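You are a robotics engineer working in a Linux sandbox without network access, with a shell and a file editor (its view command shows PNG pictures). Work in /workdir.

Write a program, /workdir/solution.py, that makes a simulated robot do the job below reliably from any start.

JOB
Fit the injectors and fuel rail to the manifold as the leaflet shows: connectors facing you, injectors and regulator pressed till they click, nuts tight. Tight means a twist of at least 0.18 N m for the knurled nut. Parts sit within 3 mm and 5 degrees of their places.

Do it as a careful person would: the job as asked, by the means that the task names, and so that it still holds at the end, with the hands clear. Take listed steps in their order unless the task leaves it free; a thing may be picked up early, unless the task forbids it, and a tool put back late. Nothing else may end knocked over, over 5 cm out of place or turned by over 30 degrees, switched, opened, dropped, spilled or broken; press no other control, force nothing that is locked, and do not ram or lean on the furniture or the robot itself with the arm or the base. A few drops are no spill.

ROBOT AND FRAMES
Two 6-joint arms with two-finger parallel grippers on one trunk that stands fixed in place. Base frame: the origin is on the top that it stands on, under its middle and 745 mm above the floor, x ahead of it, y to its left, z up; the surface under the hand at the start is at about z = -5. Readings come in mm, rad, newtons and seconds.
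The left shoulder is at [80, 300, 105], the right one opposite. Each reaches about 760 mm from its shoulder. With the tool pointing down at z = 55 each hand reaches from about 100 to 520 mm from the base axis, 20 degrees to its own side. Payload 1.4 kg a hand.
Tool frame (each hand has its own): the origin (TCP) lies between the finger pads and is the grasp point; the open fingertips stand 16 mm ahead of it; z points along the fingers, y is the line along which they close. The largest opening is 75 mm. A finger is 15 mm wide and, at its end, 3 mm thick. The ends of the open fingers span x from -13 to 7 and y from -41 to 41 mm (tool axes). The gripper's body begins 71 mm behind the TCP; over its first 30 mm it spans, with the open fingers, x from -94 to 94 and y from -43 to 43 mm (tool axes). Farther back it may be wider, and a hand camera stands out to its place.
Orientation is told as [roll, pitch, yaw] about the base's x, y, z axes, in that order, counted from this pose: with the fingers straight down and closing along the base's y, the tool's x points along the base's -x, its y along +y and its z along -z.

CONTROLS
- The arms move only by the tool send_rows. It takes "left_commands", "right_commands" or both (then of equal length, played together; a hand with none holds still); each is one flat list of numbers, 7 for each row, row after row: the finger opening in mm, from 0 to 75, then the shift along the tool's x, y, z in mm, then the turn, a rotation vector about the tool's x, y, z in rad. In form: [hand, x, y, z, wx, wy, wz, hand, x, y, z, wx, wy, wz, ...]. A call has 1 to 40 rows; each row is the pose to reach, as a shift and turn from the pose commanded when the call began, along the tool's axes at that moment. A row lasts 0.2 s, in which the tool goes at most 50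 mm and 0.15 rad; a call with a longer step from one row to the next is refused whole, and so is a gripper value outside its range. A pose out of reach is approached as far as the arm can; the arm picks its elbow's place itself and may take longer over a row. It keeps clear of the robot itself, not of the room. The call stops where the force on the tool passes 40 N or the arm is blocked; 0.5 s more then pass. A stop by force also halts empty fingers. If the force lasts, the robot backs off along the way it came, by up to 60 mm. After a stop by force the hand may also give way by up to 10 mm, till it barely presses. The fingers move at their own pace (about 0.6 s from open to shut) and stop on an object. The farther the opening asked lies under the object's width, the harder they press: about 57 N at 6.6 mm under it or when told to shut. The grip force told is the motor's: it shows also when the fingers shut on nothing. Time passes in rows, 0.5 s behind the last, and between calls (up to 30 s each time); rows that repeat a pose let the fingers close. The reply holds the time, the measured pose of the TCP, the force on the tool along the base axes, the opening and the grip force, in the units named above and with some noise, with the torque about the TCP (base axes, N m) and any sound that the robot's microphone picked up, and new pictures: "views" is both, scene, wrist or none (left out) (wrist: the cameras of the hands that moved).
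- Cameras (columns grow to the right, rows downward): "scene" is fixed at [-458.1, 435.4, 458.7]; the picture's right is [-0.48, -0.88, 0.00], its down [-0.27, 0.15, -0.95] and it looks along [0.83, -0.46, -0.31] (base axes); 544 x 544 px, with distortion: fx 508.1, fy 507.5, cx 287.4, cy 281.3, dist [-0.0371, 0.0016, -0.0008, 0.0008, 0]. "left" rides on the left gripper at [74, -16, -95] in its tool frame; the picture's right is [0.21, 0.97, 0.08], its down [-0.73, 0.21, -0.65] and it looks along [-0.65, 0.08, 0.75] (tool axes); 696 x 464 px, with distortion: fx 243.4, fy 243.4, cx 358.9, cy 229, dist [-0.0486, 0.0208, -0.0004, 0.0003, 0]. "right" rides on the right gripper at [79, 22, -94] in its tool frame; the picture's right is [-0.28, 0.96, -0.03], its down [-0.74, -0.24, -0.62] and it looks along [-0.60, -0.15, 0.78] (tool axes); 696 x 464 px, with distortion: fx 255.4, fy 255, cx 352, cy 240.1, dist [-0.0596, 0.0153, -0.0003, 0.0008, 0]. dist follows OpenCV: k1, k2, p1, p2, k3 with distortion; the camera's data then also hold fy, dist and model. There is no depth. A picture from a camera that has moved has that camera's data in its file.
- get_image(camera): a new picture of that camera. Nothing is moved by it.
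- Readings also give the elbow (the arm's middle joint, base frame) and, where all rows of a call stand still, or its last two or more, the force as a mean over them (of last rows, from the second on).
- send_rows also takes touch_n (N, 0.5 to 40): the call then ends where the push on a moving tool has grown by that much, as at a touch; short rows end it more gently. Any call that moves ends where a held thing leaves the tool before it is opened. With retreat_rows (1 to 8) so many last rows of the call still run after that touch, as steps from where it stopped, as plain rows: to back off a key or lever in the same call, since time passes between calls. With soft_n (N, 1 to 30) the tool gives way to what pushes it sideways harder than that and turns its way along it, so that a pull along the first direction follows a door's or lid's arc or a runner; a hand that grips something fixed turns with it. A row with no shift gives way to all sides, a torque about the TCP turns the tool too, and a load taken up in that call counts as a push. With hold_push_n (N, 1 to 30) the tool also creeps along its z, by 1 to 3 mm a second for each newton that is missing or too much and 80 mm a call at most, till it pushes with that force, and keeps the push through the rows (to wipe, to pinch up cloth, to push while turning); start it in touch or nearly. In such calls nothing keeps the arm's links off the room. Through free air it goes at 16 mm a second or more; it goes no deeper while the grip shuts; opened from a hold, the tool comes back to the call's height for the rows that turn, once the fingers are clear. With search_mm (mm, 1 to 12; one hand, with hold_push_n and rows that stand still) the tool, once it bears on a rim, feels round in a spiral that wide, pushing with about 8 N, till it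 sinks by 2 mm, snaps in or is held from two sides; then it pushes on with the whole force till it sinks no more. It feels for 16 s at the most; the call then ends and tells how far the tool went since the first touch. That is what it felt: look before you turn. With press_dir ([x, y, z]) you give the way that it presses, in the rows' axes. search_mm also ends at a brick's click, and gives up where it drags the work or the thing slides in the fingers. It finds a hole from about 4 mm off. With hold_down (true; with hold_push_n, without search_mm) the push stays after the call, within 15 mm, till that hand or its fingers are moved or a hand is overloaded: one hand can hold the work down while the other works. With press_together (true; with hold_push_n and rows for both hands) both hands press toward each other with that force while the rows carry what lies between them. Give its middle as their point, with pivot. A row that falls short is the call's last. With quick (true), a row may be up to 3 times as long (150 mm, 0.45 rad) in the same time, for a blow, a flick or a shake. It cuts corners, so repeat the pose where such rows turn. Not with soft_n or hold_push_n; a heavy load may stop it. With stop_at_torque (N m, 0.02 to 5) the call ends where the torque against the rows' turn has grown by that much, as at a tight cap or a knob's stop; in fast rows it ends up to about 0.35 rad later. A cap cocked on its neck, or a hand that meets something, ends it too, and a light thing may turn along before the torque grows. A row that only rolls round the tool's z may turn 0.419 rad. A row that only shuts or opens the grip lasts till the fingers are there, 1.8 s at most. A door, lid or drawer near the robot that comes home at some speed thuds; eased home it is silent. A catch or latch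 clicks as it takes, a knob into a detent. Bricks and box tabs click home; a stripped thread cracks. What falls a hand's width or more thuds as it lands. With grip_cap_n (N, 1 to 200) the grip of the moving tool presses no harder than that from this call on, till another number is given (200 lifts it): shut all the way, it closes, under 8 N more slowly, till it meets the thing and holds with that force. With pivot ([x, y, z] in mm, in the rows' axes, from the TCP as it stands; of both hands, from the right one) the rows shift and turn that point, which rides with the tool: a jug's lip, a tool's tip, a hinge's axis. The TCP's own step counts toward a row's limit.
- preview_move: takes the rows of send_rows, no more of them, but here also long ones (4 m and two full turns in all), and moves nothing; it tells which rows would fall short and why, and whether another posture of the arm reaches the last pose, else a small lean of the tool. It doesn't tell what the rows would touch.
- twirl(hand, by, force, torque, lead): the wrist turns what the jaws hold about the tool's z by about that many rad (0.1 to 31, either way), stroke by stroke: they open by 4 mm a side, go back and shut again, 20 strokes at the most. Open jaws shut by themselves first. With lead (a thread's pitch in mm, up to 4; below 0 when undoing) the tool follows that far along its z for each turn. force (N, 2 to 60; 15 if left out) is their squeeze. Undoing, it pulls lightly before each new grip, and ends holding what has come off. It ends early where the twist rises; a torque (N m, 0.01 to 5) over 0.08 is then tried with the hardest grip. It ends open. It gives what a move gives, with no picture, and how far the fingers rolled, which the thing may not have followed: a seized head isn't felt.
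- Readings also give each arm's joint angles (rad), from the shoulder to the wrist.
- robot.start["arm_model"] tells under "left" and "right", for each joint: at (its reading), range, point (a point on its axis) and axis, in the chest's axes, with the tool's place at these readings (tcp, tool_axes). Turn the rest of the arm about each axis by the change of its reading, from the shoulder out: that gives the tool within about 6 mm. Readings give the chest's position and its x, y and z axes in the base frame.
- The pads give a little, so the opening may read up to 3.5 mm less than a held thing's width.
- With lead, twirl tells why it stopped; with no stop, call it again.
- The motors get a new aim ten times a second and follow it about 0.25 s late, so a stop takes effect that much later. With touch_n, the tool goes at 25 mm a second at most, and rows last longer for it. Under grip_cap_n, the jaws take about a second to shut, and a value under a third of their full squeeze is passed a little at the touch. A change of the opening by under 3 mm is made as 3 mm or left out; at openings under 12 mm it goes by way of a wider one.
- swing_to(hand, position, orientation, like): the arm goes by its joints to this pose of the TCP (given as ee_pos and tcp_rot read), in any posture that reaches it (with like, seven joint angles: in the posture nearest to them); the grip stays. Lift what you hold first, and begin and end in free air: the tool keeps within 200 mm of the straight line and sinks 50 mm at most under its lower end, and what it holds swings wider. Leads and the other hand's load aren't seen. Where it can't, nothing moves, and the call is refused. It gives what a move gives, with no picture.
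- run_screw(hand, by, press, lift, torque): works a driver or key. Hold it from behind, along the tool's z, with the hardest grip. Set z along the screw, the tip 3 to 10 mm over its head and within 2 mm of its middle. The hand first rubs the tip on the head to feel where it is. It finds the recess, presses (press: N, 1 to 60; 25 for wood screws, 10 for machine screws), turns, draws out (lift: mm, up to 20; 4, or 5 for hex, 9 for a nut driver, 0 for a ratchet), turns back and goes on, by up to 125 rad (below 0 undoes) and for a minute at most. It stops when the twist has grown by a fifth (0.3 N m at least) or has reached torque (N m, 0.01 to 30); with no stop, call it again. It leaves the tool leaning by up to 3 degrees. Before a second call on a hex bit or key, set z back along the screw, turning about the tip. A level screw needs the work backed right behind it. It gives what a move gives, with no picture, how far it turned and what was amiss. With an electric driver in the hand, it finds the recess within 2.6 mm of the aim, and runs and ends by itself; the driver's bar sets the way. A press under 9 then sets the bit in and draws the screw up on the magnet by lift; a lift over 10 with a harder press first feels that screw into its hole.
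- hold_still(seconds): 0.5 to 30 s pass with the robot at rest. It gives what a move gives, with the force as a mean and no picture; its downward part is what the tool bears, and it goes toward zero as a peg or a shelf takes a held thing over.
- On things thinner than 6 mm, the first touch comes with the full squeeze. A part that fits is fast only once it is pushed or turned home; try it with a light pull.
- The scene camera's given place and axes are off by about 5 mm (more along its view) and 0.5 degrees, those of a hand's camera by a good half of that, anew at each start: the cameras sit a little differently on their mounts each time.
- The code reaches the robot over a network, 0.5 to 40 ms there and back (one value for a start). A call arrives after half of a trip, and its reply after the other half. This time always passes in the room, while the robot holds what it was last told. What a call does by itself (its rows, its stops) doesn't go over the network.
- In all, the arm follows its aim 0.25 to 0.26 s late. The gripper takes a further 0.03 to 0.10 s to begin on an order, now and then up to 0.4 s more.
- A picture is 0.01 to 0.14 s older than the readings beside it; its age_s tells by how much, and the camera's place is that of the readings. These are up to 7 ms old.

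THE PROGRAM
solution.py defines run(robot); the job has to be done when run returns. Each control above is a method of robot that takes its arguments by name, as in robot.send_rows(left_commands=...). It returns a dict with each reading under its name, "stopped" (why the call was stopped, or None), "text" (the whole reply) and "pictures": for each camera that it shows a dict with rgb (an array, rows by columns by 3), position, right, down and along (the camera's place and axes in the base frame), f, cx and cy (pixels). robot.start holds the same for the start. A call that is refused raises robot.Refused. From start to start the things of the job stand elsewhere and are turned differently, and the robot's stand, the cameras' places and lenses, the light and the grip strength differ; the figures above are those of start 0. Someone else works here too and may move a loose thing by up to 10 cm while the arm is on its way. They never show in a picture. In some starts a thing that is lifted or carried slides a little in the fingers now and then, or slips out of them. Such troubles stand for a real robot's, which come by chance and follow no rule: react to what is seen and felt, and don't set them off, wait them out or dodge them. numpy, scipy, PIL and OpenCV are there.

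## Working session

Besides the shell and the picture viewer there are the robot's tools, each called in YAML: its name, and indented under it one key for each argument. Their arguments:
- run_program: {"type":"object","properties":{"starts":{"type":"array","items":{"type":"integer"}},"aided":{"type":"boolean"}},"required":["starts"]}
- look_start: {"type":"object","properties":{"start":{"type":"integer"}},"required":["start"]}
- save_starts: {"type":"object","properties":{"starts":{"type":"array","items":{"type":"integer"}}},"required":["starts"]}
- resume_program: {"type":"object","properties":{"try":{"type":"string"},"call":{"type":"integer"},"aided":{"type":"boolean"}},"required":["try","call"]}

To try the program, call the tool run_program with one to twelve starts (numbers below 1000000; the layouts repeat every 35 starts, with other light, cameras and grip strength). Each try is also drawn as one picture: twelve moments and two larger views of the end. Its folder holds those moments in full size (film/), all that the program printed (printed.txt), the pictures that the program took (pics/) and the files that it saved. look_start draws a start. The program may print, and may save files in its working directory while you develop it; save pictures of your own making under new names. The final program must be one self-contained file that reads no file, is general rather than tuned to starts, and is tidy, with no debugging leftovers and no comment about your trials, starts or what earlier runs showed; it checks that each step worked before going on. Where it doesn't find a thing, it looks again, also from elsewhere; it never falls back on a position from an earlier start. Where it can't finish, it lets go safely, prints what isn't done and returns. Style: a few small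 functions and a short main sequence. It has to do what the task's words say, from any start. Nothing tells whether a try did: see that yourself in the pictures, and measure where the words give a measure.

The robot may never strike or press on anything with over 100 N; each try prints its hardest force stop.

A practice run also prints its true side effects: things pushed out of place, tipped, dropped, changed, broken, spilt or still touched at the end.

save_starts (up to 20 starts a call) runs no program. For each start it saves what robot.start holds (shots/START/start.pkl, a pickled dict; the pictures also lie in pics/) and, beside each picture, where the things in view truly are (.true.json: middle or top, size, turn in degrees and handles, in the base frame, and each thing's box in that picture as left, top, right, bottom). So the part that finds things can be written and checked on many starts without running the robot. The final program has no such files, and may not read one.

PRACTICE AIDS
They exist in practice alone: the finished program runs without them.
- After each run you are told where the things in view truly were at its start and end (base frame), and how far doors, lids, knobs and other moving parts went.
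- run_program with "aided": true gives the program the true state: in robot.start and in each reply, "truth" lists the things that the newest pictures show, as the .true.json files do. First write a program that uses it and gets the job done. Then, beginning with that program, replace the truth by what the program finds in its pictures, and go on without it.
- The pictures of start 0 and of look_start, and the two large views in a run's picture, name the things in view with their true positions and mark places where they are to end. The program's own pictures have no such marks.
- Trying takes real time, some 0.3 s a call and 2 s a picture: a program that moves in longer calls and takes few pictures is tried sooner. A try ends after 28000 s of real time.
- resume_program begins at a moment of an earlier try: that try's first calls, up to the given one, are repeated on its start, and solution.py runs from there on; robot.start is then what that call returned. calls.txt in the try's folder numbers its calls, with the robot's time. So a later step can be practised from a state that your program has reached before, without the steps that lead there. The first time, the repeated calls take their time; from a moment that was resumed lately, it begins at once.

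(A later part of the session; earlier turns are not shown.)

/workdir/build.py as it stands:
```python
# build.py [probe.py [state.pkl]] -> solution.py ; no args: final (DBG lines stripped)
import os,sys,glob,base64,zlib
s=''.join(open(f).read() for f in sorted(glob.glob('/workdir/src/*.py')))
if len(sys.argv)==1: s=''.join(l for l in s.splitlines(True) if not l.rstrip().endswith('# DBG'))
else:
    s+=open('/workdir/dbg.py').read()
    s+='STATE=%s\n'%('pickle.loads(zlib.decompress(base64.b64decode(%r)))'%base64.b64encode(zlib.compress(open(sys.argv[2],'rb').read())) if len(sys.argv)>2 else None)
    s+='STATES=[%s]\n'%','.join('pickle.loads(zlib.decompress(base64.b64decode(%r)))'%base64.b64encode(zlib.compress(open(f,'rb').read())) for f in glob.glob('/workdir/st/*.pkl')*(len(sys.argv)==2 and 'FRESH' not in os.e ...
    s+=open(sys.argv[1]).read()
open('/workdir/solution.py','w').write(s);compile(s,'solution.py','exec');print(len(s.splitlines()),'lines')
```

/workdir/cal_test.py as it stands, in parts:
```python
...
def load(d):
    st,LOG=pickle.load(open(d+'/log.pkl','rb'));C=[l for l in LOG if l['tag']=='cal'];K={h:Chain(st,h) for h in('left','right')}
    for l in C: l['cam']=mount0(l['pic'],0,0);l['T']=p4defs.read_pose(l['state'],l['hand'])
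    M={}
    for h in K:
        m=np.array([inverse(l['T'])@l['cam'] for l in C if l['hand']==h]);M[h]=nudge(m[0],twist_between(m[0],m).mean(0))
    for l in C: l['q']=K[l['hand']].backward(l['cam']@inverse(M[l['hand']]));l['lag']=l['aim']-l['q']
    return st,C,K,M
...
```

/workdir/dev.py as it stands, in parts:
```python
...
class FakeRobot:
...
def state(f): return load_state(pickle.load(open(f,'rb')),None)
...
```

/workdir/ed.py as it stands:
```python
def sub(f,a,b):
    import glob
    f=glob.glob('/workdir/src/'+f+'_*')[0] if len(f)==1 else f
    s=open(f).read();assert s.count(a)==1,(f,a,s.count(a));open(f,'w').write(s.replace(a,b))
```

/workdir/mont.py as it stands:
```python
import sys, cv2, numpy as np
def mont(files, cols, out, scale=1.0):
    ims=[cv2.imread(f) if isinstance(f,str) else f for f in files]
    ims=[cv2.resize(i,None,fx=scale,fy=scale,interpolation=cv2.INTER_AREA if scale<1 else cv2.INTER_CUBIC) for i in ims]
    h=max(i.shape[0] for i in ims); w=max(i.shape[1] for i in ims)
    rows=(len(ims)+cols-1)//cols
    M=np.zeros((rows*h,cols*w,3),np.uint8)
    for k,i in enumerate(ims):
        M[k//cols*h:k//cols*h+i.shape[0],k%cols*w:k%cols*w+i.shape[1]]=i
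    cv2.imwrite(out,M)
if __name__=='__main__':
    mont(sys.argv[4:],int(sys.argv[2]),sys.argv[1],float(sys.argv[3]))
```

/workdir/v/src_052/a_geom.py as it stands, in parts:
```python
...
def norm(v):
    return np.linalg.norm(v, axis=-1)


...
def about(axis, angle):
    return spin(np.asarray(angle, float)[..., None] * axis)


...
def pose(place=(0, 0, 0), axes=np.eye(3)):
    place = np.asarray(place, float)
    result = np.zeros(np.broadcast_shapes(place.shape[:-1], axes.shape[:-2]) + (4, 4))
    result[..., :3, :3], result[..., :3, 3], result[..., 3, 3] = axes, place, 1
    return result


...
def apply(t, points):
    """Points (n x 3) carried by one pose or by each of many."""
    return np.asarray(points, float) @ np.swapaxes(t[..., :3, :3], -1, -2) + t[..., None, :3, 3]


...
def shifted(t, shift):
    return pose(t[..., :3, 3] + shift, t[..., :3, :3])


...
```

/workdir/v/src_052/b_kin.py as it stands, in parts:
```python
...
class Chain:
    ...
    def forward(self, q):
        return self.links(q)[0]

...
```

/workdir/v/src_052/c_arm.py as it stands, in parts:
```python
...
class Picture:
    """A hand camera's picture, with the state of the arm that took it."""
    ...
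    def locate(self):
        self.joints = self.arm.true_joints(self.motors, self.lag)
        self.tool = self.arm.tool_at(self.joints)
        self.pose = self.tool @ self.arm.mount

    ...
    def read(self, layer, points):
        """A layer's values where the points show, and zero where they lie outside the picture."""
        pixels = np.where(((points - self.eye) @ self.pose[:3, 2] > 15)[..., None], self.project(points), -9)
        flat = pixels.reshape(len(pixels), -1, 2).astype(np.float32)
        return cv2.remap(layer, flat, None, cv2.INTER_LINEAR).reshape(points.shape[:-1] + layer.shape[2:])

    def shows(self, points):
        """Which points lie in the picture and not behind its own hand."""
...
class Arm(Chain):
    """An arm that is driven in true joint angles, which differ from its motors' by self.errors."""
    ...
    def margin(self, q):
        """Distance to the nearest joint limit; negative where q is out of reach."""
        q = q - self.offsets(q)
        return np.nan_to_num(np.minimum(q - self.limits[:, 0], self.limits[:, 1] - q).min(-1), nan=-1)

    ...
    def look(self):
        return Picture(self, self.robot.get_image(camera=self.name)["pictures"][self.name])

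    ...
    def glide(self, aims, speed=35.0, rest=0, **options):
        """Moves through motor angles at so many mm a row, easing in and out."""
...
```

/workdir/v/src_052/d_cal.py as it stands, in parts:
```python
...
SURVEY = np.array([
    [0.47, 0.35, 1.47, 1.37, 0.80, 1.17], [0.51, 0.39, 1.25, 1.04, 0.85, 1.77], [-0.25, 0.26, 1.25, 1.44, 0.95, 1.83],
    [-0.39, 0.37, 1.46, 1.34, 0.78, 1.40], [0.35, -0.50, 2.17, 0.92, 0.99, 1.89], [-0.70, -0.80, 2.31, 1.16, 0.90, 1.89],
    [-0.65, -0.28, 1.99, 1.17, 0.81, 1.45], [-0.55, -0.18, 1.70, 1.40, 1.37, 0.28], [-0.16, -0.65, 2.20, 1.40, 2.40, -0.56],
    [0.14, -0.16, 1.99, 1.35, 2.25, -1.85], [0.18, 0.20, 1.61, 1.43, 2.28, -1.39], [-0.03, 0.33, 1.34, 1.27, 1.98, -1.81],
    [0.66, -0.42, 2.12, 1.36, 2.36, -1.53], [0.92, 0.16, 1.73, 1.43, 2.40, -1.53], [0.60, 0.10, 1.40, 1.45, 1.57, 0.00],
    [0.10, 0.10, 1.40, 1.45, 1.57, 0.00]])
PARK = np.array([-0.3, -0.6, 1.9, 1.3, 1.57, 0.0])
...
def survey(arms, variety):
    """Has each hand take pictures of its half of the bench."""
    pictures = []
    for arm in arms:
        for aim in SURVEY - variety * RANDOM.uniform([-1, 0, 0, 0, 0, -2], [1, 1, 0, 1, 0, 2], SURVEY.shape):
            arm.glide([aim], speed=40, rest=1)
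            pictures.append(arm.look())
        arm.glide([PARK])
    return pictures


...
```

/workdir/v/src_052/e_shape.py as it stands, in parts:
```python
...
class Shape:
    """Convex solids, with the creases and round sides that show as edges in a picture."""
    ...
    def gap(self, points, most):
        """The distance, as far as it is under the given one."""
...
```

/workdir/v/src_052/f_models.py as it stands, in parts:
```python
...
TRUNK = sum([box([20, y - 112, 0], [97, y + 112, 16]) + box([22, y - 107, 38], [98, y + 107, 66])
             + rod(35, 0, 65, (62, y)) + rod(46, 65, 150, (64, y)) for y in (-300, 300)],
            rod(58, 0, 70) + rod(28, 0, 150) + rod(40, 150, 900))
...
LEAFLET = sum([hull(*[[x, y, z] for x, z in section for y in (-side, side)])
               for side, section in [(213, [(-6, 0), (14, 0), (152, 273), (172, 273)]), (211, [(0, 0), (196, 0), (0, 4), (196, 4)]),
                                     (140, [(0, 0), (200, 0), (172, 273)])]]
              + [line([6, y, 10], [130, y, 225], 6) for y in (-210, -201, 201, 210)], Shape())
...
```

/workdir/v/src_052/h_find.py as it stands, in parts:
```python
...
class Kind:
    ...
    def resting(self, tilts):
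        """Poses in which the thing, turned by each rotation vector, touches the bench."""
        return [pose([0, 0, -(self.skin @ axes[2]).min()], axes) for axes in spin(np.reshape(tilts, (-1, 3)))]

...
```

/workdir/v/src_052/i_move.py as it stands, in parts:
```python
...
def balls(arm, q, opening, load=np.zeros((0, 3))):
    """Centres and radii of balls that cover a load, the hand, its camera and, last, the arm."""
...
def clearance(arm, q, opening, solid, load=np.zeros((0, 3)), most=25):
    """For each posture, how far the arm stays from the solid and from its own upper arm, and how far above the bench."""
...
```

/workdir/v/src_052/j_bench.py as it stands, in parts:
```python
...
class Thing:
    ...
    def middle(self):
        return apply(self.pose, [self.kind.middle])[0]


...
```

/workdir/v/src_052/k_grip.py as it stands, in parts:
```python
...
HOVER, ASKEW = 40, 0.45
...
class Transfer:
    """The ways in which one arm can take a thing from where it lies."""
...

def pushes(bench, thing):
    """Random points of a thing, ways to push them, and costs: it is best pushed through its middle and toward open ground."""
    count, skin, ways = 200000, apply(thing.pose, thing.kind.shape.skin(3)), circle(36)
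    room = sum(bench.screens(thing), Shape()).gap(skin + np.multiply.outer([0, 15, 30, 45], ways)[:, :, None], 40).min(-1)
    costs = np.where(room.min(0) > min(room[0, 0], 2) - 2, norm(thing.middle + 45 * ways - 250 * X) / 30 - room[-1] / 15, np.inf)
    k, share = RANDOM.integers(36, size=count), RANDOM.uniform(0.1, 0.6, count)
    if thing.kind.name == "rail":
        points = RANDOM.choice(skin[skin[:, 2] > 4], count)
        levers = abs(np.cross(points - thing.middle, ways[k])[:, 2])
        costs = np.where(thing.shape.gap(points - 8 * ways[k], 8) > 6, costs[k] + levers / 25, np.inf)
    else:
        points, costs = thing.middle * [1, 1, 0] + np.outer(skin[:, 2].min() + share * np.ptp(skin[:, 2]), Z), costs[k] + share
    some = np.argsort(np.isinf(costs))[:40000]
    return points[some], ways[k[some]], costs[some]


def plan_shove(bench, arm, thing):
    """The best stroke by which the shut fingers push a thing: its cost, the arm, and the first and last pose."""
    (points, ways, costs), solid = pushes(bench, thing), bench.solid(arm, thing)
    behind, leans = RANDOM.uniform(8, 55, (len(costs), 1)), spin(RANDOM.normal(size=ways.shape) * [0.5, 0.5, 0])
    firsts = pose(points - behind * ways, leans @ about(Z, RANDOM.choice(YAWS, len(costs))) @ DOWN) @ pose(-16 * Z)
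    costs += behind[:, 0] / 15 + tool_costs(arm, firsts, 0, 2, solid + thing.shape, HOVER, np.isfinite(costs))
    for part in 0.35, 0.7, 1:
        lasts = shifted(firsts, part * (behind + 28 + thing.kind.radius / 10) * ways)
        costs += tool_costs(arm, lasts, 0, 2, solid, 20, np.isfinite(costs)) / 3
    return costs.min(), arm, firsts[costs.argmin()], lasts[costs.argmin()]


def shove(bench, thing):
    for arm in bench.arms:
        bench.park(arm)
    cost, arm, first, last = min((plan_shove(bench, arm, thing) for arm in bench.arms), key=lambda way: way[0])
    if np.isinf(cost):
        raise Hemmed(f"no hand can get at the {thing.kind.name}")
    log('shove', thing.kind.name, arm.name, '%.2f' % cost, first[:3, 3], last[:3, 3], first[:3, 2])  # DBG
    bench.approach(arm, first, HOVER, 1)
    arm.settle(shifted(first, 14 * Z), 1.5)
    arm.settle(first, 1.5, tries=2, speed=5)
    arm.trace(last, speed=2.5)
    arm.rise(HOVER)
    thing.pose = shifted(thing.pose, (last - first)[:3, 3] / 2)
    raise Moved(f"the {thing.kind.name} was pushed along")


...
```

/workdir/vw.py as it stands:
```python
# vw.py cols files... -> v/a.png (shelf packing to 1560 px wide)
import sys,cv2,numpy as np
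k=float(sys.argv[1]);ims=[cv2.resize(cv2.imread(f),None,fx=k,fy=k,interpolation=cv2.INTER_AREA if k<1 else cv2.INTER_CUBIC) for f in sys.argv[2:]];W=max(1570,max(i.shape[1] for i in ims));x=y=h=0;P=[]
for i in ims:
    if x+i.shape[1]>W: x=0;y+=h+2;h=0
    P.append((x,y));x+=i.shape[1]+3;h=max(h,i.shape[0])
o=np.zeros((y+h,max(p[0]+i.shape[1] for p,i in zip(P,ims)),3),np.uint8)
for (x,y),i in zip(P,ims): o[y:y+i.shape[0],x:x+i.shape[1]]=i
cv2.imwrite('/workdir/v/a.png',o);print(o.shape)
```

```bash
cd /workdir && cat > t1.py <<'EOF'
from dev import *
E=pickle.load(open('v/easels.pkl','rb'))
for k,(x,y,h,yaw) in {25:(473,673,256,-170),28:(491,575,276,-174),32:(317,557,280,-166),9:(638,626,266,173),14:(665,592,274,169)}.items(): E[k,1]=dict(centre=[x,y,0],yaw=yaw,size=np.array([1.585,.727,1])*h)
for k,(x,y,h,yaw) in {26:(581,-73,248,-127),32:(628,-128,280,-75),33:(617,159,254,-76)}.items(): E[k,0]=dict(centre=[x,y,0],yaw=yaw,size=np.array([1.585,.727,1])*h)
st=pickle.load(open('shots/32/start.pkl','rb'));A=[Arm(FakeRobot(st),h) for h in('left','right')]
N=SURVEY.copy()
N[2,0]=-.12;N[3,0]=-.18;N[5,0]=-.45;N[6,0]=-.3;N[7]=[-.25,-.28,1.75,1.40,1.50,-.1];N[8,0]=0;N[11,0]=.05
g=np.array([[x,y,0] for x in range(60,760,70) for y in range(0,680,60)],float)
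for S in SURVEY,N:
    Q=np.vstack([PARK,S,PARK]);q=np.vstack([np.linspace(a,b,10,endpoint=False) for a,b in zip(Q,Q[1:])]);B=[balls(a,q,0) for a in A]
    for k,t in sorted(E.items()):
        x,y,z=t['centre'];w,d,h=t['size']
        s=Shape([apply(pose([x,y,0],about(Z,np.radians(t['yaw']+90))),(c-[97,0,0])*[d/206,w/426,h/273]) for c in LEAFLET.solids])
        G=np.array([(s.gap(c,150)-r).min(1) for c,r in B])
        if G.min()<45: print(k[0],int(k[1]),'%.0f@%.1f'%(G.min(),G.argmin()%len(q)/10-1),end='; ')
    print();n=0;a=A[0];a.reply=dict(a.reply,left_gripper_width=0)
    for m in S:
        p=Picture(a,st['pictures']['left']);p.motors=m;p.lag=0;p.locate();n=n+p.shows(g)*(norm(g-p.eye)<520)
    print(n.reshape(10,-1));print('trunk',clearance(a,q,0,TRUNK,most=70)[0].min().round(),'low',clearance(a,q,0,TRUNK)[1].min().round(), 'lowest tip',a.forward(q)[:,2,3].min())
EOF
python3 t1.py
```

```text
2 1 -20@3.0; 4 1 26@6.3; 6 1 10@6.1; 12 1 42@6.0; 13 1 9@3.0; 14 1 36@3.0; 15 1 3@6.0; 16 1 -12@6.8; 17 1 26@2.8; 20 1 -25@3.0; 22 1 43@6.5; 25 1 32@6.0; 26 0 5@1.6; 28 1 -6@3.0; 32 1 -22@5.8; 
[[ 2  3  3  3  5  6  5  5  4  3  2  2]
 [ 3  5  6  8 10  8  7  6  6  5  5  3]
 [ 6  7  8  9  8  9  8  7  7  5  5  3]
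 [ 8  8  7  7  8  7  7  6  8  8  6  4]
 [ 8  8  6  6  9  8  9  9  9  8  5  2]
 [ 8  9  9  9  9  8  9  7  7  8  5  3]
 [ 7  8  9 11 11  9 10 11 10  7  5  2]
 [ 5  6  9 11 12 11 12 12 10  8  3  1]
 [ 3  5  7  8 10 10 11 10  8  6  1  1]
 [ 3  1  4  5  6  6  5  4  4  4  1  0]]
trunk 42.0 low 155.0 lowest tip 180.7560014829717
2 1 27@4.9; 13 1 43@11.0; 15 1 34@8.7; 16 1 24@6.0; 20 1 15@5.6; 26 0 8@11.0; 28 1 18@5.5; 32 1 -9@8.3; 
[[ 3  4  5  5  5  6  5  5  3  2  1  1]
 [ 6  7  7  8 10  8  7  5  5  4  4  2]
 [ 8  7  7  9  8  9  6  6  6  5  5  2]
 [ 8  8  7  7  9  6  6  6  7  7  5  3]
 [ 8  9  7  7  7  7  9  9  9  9  5  2]
 [10 10 10 10  7  9  8  7  8  8  5  3]
 [ 8  9 10 11 10  9  9  9  8  7  4  1]
 [ 7  7 11 11 12 12 11 10  8  6  1  1]
 [ 5  6  8  9  9  9 10  8  6  3  1  1]
 [ 4  3  4  5  6  5  4  4  3  2  1  0]]
trunk 42.0 low 155.0 lowest tip 181.5418275618185
```

```bash
cd /workdir && head -5 t1.py > t2.py && cat >> t2.py <<'EOF'
from scipy.ndimage import map_coordinates
U=Shape()
for k,t in E.items():
    x,y,z=t['centre'];w,d,h=t['size']
    s=Shape([apply(pose([x,y,0],about(Z,np.radians(t['yaw']+90))),(c-[97,0,0])*[d/206,w/426,h/273]) for c in LEAFLET.solids[::2]])
    U=U+s+(Shape([c*[1,-1,1] for c in s.solids]) if not k[1] else Shape())
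lo=np.array([-150,-200,100]);G=np.stack(np.meshgrid(*[np.arange(a,b,12.) for a,b in zip(lo,[650,650,560])],indexing='ij'),-1)
D=np.array([U.gap(g,120) for g in G]);a=A[0]
def gaps(Q):
    q=np.vstack([np.linspace(p,r,8,endpoint=False) for p,r in zip(Q,Q[1:])]);c,r=balls(a,q,0);k=np.r_[0:len(r)-11:4,len(r)-11:len(r)]
    return (map_coordinates(D,np.moveaxis((c[:,k]-lo)/12,-1,0),order=1,mode='nearest')-r[k]).min(1),a.forward(q)[:,2,3]
C0=a.forward(SURVEY)@a.mount
def res(x):
    S=SURVEY+x.reshape(-1,6);C=a.forward(S)@a.mount;g,z=gaps(np.vstack([PARK,S,PARK]))
    return np.r_[np.maximum(26-g,0)/2,np.maximum(182-z,0),(C-C0)[:,:3,3].ravel()/25,(C-C0)[:,:3,2].ravel()*10,x*5,np.maximum(.08-a.margin(S),0)*200]
S=(SURVEY+least_squares(res,np.zeros(96),diff_step=None,max_nfev=25).x.reshape(-1,6)).round(2)
print(S-SURVEY);print(gaps(np.vstack([PARK,SURVEY,PARK]))[0].reshape(-1,8).min(1).round());print(gaps(np.vstack([PARK,S,PARK]))[0].reshape(-1,8).min(1).round())
print(norm((a.forward(S)@a.mount-C0)[:,:3,3]).round());np.save('v/survey.npy',S)
EOF
time python3 t2.py
```

```text
[[ 0.    0.    0.    0.    0.    0.  ]
 [ 0.    0.02 -0.01 -0.02 -0.02 -0.02]
 [ 0.08 -0.06  0.    0.    0.07  0.14]
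 [ 0.18 -0.16  0.15 -0.12  0.    0.21]
 [-0.03 -0.02  0.05 -0.02 -0.03 -0.03]
 [ 0.17  0.13 -0.17  0.03  0.   -0.05]
 [ 0.13  0.21 -0.56  0.22  0.03 -0.21]
 [ 0.17 -0.28  0.17 -0.16  0.02  0.24]
 [ 0.17 -0.22  0.05  0.06 -0.06  0.15]
 [ 0.24 -0.54  0.15  0.11 -0.11  0.09]
 [ 0.   -0.01  0.    0.    0.   -0.01]
 [ 0.04 -0.03 -0.03  0.03  0.02 -0.02]
 [ 0.    0.    0.    0.    0.    0.  ]
 [ 0.    0.    0.    0.    0.    0.  ]
 [ 0.    0.    0.    0.    0.   -0.  ]
 [ 0.    0.    0.    0.    0.    0.  ]]
[ 35.  60.  20. -19. -25.   7. -19. -19.  -8. -12.  26.   9.   5.  47.  60.  60.  37.]
[35. 60. 27. 25. 24. 26. 23. 25. 25. 16. 37. 24. 24. 47. 60. 60. 37.]
[  0.   3.  29.  73.  11.  42.  84.  57.  43. 115.   3.  27.   0.   0.   0.   0.]
real	0m10.422s
user	0m7.493s
sys	0m2.881s
```

```bash
cd /workdir && sed -i 's/^N\[2,0\].*/N[2]=[-.17,.33,1.25,1.44,1.02,1.88];N[3]=[-.2,.24,1.6,1.25,.78,1.6];N[5,0]=-.48;N[6]=[-.35,-.24,1.92,1.17,.81,1.45];N[7]=[-.33,-.42,1.87,1.28,1.4,.35];N[8]=[.02,-.8,2.25,1.44,2.36,-.45];N[9]=[.33,-.35,2.08,1.38,2.2,-1.8];N[11]=[.01,.3,1.33,1.3,2.0,-1.81]/; s/^for S in SURVEY,N/for S in [N]/' t1.py && python3 t1.py
```

```text
2 1 27@4.9; 13 1 35@6.0; 15 1 29@11.0; 16 1 17@6.8; 20 1 10@5.3; 26 0 -1@1.6; 28 1 20@5.3; 32 1 5@5.0; 
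[[ 2  4  4  4  5  6  4  4  3  2  1  1]
 [ 6  6  7  8 10  9  7  5  5  4  4  2]
 [ 8  7  7  9  8  9  8  7  7  5  5  2]
 [ 8  8  7  7  8  6  6  7  7  7  5  2]
 [ 8  8  6  8  9  8  9  9  9  9  5  2]
 [ 9 10 10 11  7  8  9  8  8  8  4  1]
 [ 9  9 11 11 11 10 10  9  8  7  3  1]
 [ 6  9 11 11 12 12 12 11  8  5  2  1]
 [ 4  5  7 10 11 11 10  8  7  3  2  1]
 [ 3  2  3  5  6  6  4  5  3  3  1  0]]
trunk 31.0 low 157.0 lowest tip 177.08065488194745
```

```bash
cd /workdir && sed -i 's/^N\[2\]=.*/N[1]=[.51,.36,1.25,1.07,.85,1.77];N[2]=[-.17,.2,1.33,1.44,.95,1.88];N[3]=[-.2,.24,1.6,1.25,.78,1.6];N[5,0]=-.42;N[6]=[-.3,-.24,1.92,1.17,.81,1.45];N[7]=[-.3,-.42,1.87,1.28,1.4,.3];N[8,0]=.05;N[9]=[.33,-.3,2.05,1.35,2.25,-1.85];N[11]=[.01,.3,1.33,1.3,2.0,-1.81]/' t1.py && python3 t1.py && cat > e.py <<'EOF'
from ed import sub
import re
s=open('src/d_cal.py').read();old=s[s.index('    [0.47, 0.35'):s.index('    [0.66, -0.42')]
sub('d',old,'''    [0.47, 0.35, 1.47, 1.37, 0.80, 1.17], [0.51, 0.36, 1.25, 1.07, 0.85, 1.77], [-0.17, 0.20, 1.33, 1.44, 0.95, 1.88],
    [-0.20, 0.24, 1.60, 1.25, 0.78, 1.60], [0.35, -0.50, 2.17, 0.92, 0.99, 1.89], [-0.42, -0.80, 2.31, 1.16, 0.90, 1.89],
    [-0.30, -0.24, 1.92, 1.17, 0.81, 1.45], [-0.30, -0.42, 1.87, 1.28, 1.40, 0.30], [0.05, -0.65, 2.20, 1.40, 2.40, -0.56],
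    [0.33, -0.30, 2.05, 1.35, 2.25, -1.85], [0.18, 0.20, 1.61, 1.43, 2.28, -1.39], [0.01, 0.30, 1.33, 1.30, 2.00, -1.81],
''')
sub('d','''    """Has each hand take pictures of its half of the bench."""''','''    """Has each hand take pictures of its half of the bench. It backs out of a way that is barred."""''')
sub('d','''            arm.glide([aim], speed=40, rest=1)
            pictures.append(arm.look())
''','''            before = arm.aim
            try:
                arm.glide([aim], speed=40, rest=1)
                pictures.append(arm.look())
            except Mishap:
                arm.glide([before, PARK])
''')
EOF
PYTHONPATH=. python3 e.py; ls runs/046_start84/s | grep state | head -2; python3 - <<'EOF'
import json,glob,numpy as np,os
F=sorted(glob.glob('/workdir/runs/053_start119/pics/*_right.json'),key=lambda f:int(os.path.basename(f).split('_')[0]))[-16:]
for f in F:
    J=json.load(open(f));d=np.array([107,-327,7])-J['position'];print(os.path.basename(f),np.round(J['position']),np.round([d@J['right']/(d@J['along'])*J['f']+J['cx'],d@J['down']/(d@J['along'])*J['f']+J['cy']]),round(np.linalg.norm(d)))
EOF
```

```text
2 1 26@5.0; 13 1 41@10.7; 15 1 29@11.0; 16 1 25@7.0; 20 1 14@6.0; 26 0 23@1.7; 28 1 20@5.3; 32 1 2@8.2; 
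[[ 4  4  4  5  5  6  4  4  3  2  1  1]
 [ 6  6  7  9 10  9  7  5  5  4  4  2]
 [ 8  7  7  9  8  9  8  7  7  5  5  3]
 [ 8  8  7  7  8  6  6  7  7  7  5  3]
 [ 8  8  6  7  9  8  9  9  9  9  6  2]
 [ 9 10 10 10  7  8  8  7  8  8  5  2]
 [ 9  9 11 11 11 10  9  9  9  7  3  1]
 [ 7 10 11 11 12 12 12 10  8  5  1  1]
 [ 4  6  8 10 10 11 10  8  7  3  1  1]
 [ 3  3  4  5  6  5  5  5  3  2  1  0]]
trunk 41.0 low 157.0 lowest tip 177.19981502533085
0072_state.pkl
0093_state.pkl
720_right.json [ 114. -445.  209.] [481. 151.] 234
723_right.json [ 239. -258.  219.] [251. 237.] 260
726_right.json [ 119. -160.  213.] [179. 240.] 265
729_right.json [  37. -190.  233.] [174. 200.] 274
732_right.json [  17. -456.  260.] [523. 242.] 298
735_right.json [  61. -421.  212.] [538.  80.] 231
738_right.json [ 108. -442.  212.] [548.  25.] 235
741_right.json [ 176. -419.  241.] [518. 162.] 261
746_right.json [ 124. -430.  214.] [523. 122.] 232
750_right.json [ 191. -251.  215.] [177. 129.] 237
753_right.json [ 140. -151.  265.] [152. 248.] 314
756_right.json [  44. -144.  213.] [158. 275.] 283
759_right.json [ -26. -264.  209.] [130.  96.] 250
763_right.json [  50. -446.  202.] [541. 196.] 236
766_right.json [ 154. -461.  216.] [441. 202.] 253
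769_right.json [ 243. -436.  229.] [485. 223.] 282
```

```bash
cd /workdir && python3 vw.py 0.9 runs/053_start119/pics/{723,726,766,769}_right.png
```

```text
(838, 1255, 3)
```

View /workdir/v/a.png

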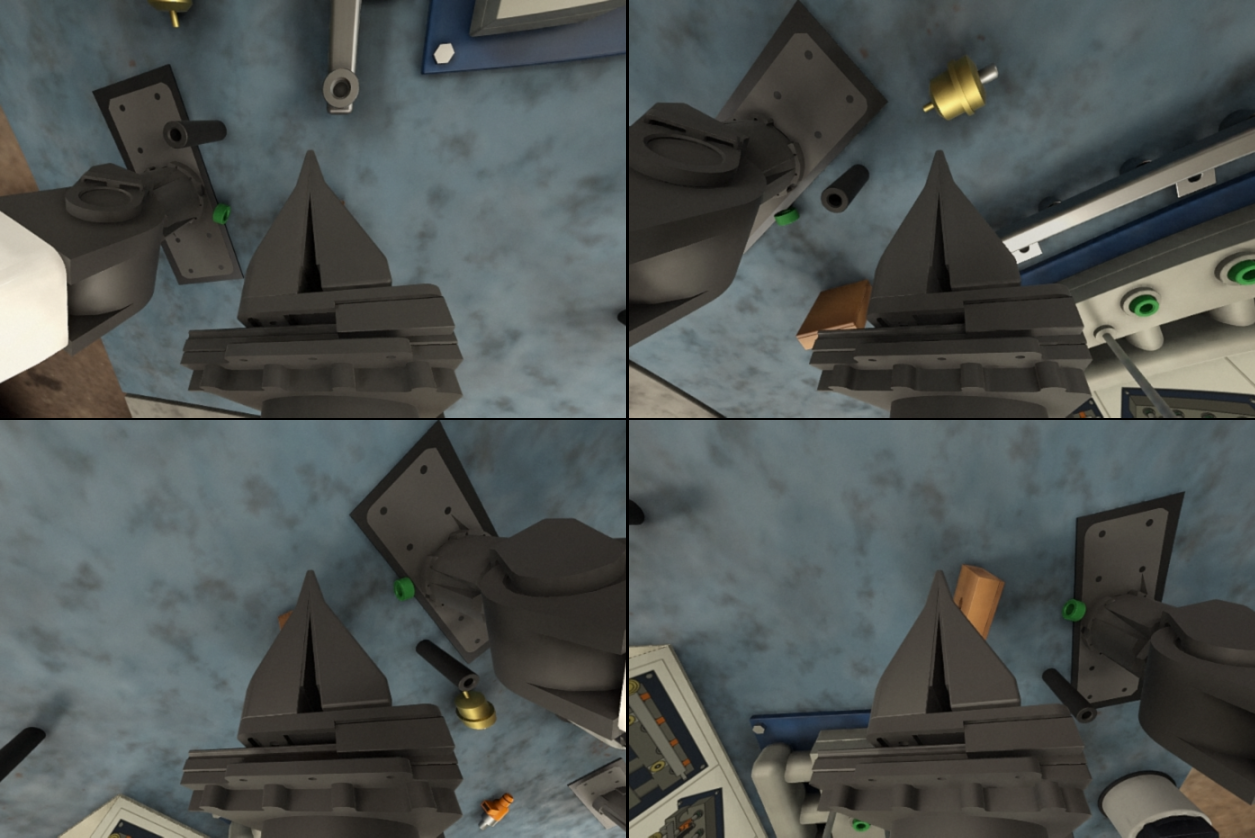

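```bash
cd /workdir; cat > t3.py <<'EOF'
from dev import *
b=state('runs/046_start84/s/0072_state.pkl');log=lambda *a:None
print([(t.kind.name,t.middle.round().tolist()) for t in b.things if t.middle[0]<300 and t.middle[1]<-100]);s=[t for t in b.things if t.kind.name=='seal'][0]
side=s.kind.resting(np.array([np.pi/2*Y]))[0]
def test(x,y,yaw=1.0):
    s.pose=pose([x,y,0],about(Z,yaw))@side
    tk=[Transfer(b,a,s,s.pose,True).taking.min() for a in b.arms]
    return np.round(tk,1),np.round([plan_shove(b,a,s)[0] for a in b.arms],1)
print(test(107,-327))
b.things=[t for t in b.things if t.kind.name!='spacer'];print('no spacer',test(107,-327))
b.things=[s];print('bare',test(107,-327))
for p in (107,-300),(107,-260),(107,-220),(107,-370),(107,-400),(120,-300),(135,-300),(150,-300),(170,-300),(60,-178),(60,-423),(10,-300): print(p,test(*p))
EOF
time python3 t3.py
```

```text
[('rail', [270.0, -117.0, 21.0]), ('seal', [281.0, -310.0, 5.0]), ('regulator stand', [204.0, -361.0, 30.0]), ('regulator', [130.0, -144.0, 19.0]), ('spacer', [124.0, -250.0, 31.0])]
(array([inf, inf]), array([inf, inf]))
no spacer (array([inf, inf]), array([inf, inf]))
bare (array([inf, inf]), array([ inf, 13.2]))
(107, -300) (array([inf, inf]), array([ inf, 13.9]))
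(107, -260) (array([inf, inf]), array([ inf, 14.2]))
(107, -220) (array([24.3, 21.4]), array([ 9. , 10.4]))
(107, -370) (array([inf, inf]), array([inf, 14.]))
(107, -400) (array([ inf, 19.3]), array([ inf, 14.6]))
(120, -300) (array([inf, inf]), array([ inf, 11.5]))
(135, -300) (array([inf, 5.5]), array([14.4,  9.5]))
(150, -300) (array([inf, 4.4]), array([13.9,  8.5]))
(170, -300) (array([inf, 2.9]), array([11.9,  7.8]))
(60, -178) (array([3.2, 5. ]), array([9.6, 9.9]))
(60, -423) (array([ inf, 32.2]), array([ inf, 20.5]))
(10, -300) (array([inf, inf]), array([inf, inf]))
real	1m48.855s
user	1m44.643s
sys	0m3.957s
```

```bash
cd /workdir && cat > t3.py <<'EOF'
from dev import *
import inspect as I
b=state('runs/046_start84/s/0072_state.pkl');log=lambda *a:None
s=[t for t in b.things if t.kind.name=='seal'][0]
side=s.kind.resting(np.array([np.pi/2*Y]))[0];s.pose=pose([107,-327,0],about(Z,1.))@side;print(s.middle)
s.pose=shifted(s.pose,([106,-327,0]-s.middle)*[1,1,0])
src=open('src/k_grip.py').read();src=src[src.index('def pushes'):src.index('def shove')]
def var(tag,*R):
    t=src
    for o,n in R: assert o in t,o;t=t.replace(o,n)
    exec(t,globals());r=[plan_shove(b,b.arms[1],s) for _ in range(4)];w=min(r,key=lambda w:w[0]);print(tag,np.round([x[0] for x in r],1),w[2][:3,3].round(),w[3][:3,3].round(),w[2][:3,2])
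var('base')
var('lean',('[0.5, 0.5, 0]','[0.7, 0.7, 0]'))
var('short',('behind + 28 +','behind + 10 +'))
var('short+lean+behind',('behind + 28 +','behind + 10 +'),('[0.5, 0.5, 0]','[0.7, 0.7, 0]'),('uniform(8, 55','uniform(8, 25'))
var('lift',('thing.shape, HOVER','thing.shape, 20'))
var('all',('thing.shape, HOVER','thing.shape, 20'),('behind + 28 +','behind + 10 +'),('[0.5, 0.5, 0]','[0.7, 0.7, 0]'),('uniform(8, 55','uniform(8, 25'))
EOF
time python3 t3.py
```

```text
[ 109.12 -323.11    9.3 ]
base [inf inf inf inf] [  75. -291.   22.] [ 122. -358.   22.] [ 0.04  0.46 -0.89]
lean [inf inf inf inf] [ 100. -307.   -3.] [ 140. -335.   -3.] [-0.64 -0.52  0.56]
short [inf inf inf inf] [ 104. -369.   25.] [ 109. -315.   25.] [-0.12 -0.06 -0.99]
short+lean+behind [inf inf inf inf] [ 102. -312.   17.] [ 121. -330.   17.] [-0.43 -0.3  -0.85]
lift [inf inf inf inf] [ 107. -320.   16.] [ 119. -363.   16.] [-0.32  0.51 -0.8 ]
all [inf inf inf inf] [  91. -350.   22.] [ 113. -327.   22.] [ 0.03  0.5  -0.87]
real	1m25.738s
user	1m23.022s
sys	0m2.684s
```

```bash
cd /workdir && python3 build.py && python3 lint.py | head -3 && rm -rf v/src_054; cp -r src v/src_054; cp solution.py v/final_054.py; diff v/final_052.py solution.py | head -40
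```

```text
1992 lines
unused global run
long calibrate 35
unused def run
443,446c443,446
<     [0.47, 0.35, 1.47, 1.37, 0.80, 1.17], [0.51, 0.39, 1.25, 1.04, 0.85, 1.77], [-0.25, 0.26, 1.25, 1.44, 0.95, 1.83],
<     [-0.39, 0.37, 1.46, 1.34, 0.78, 1.40], [0.35, -0.50, 2.17, 0.92, 0.99, 1.89], [-0.70, -0.80, 2.31, 1.16, 0.90, 1.89],
<     [-0.65, -0.28, 1.99, 1.17, 0.81, 1.45], [-0.55, -0.18, 1.70, 1.40, 1.37, 0.28], [-0.16, -0.65, 2.20, 1.40, 2.40, -0.56],
<     [0.14, -0.16, 1.99, 1.35, 2.25, -1.85], [0.18, 0.20, 1.61, 1.43, 2.28, -1.39], [-0.03, 0.33, 1.34, 1.27, 1.98, -1.81],
---
>     [0.47, 0.35, 1.47, 1.37, 0.80, 1.17], [0.51, 0.36, 1.25, 1.07, 0.85, 1.77], [-0.17, 0.20, 1.33, 1.44, 0.95, 1.88],
>     [-0.20, 0.24, 1.60, 1.25, 0.78, 1.60], [0.35, -0.50, 2.17, 0.92, 0.99, 1.89], [-0.42, -0.80, 2.31, 1.16, 0.90, 1.89],
>     [-0.30, -0.24, 1.92, 1.17, 0.81, 1.45], [-0.30, -0.42, 1.87, 1.28, 1.40, 0.30], [0.05, -0.65, 2.20, 1.40, 2.40, -0.56],
>     [0.33, -0.30, 2.05, 1.35, 2.25, -1.85], [0.18, 0.20, 1.61, 1.43, 2.28, -1.39], [0.01, 0.30, 1.33, 1.30, 2.00, -1.81],
460c460
<     """Has each hand take pictures of its half of the bench."""
---
>     """Has each hand take pictures of its half of the bench. It backs out of a way that is barred."""
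464,465c464,469
<             arm.glide([aim], speed=40, rest=1)
<             pictures.append(arm.look())
---
>             before = arm.aim
>             try:
>                 arm.glide([aim], speed=40, rest=1)
>                 pictures.append(arm.look())
>             except Mishap:
>                 arm.glide([before, PARK])
```

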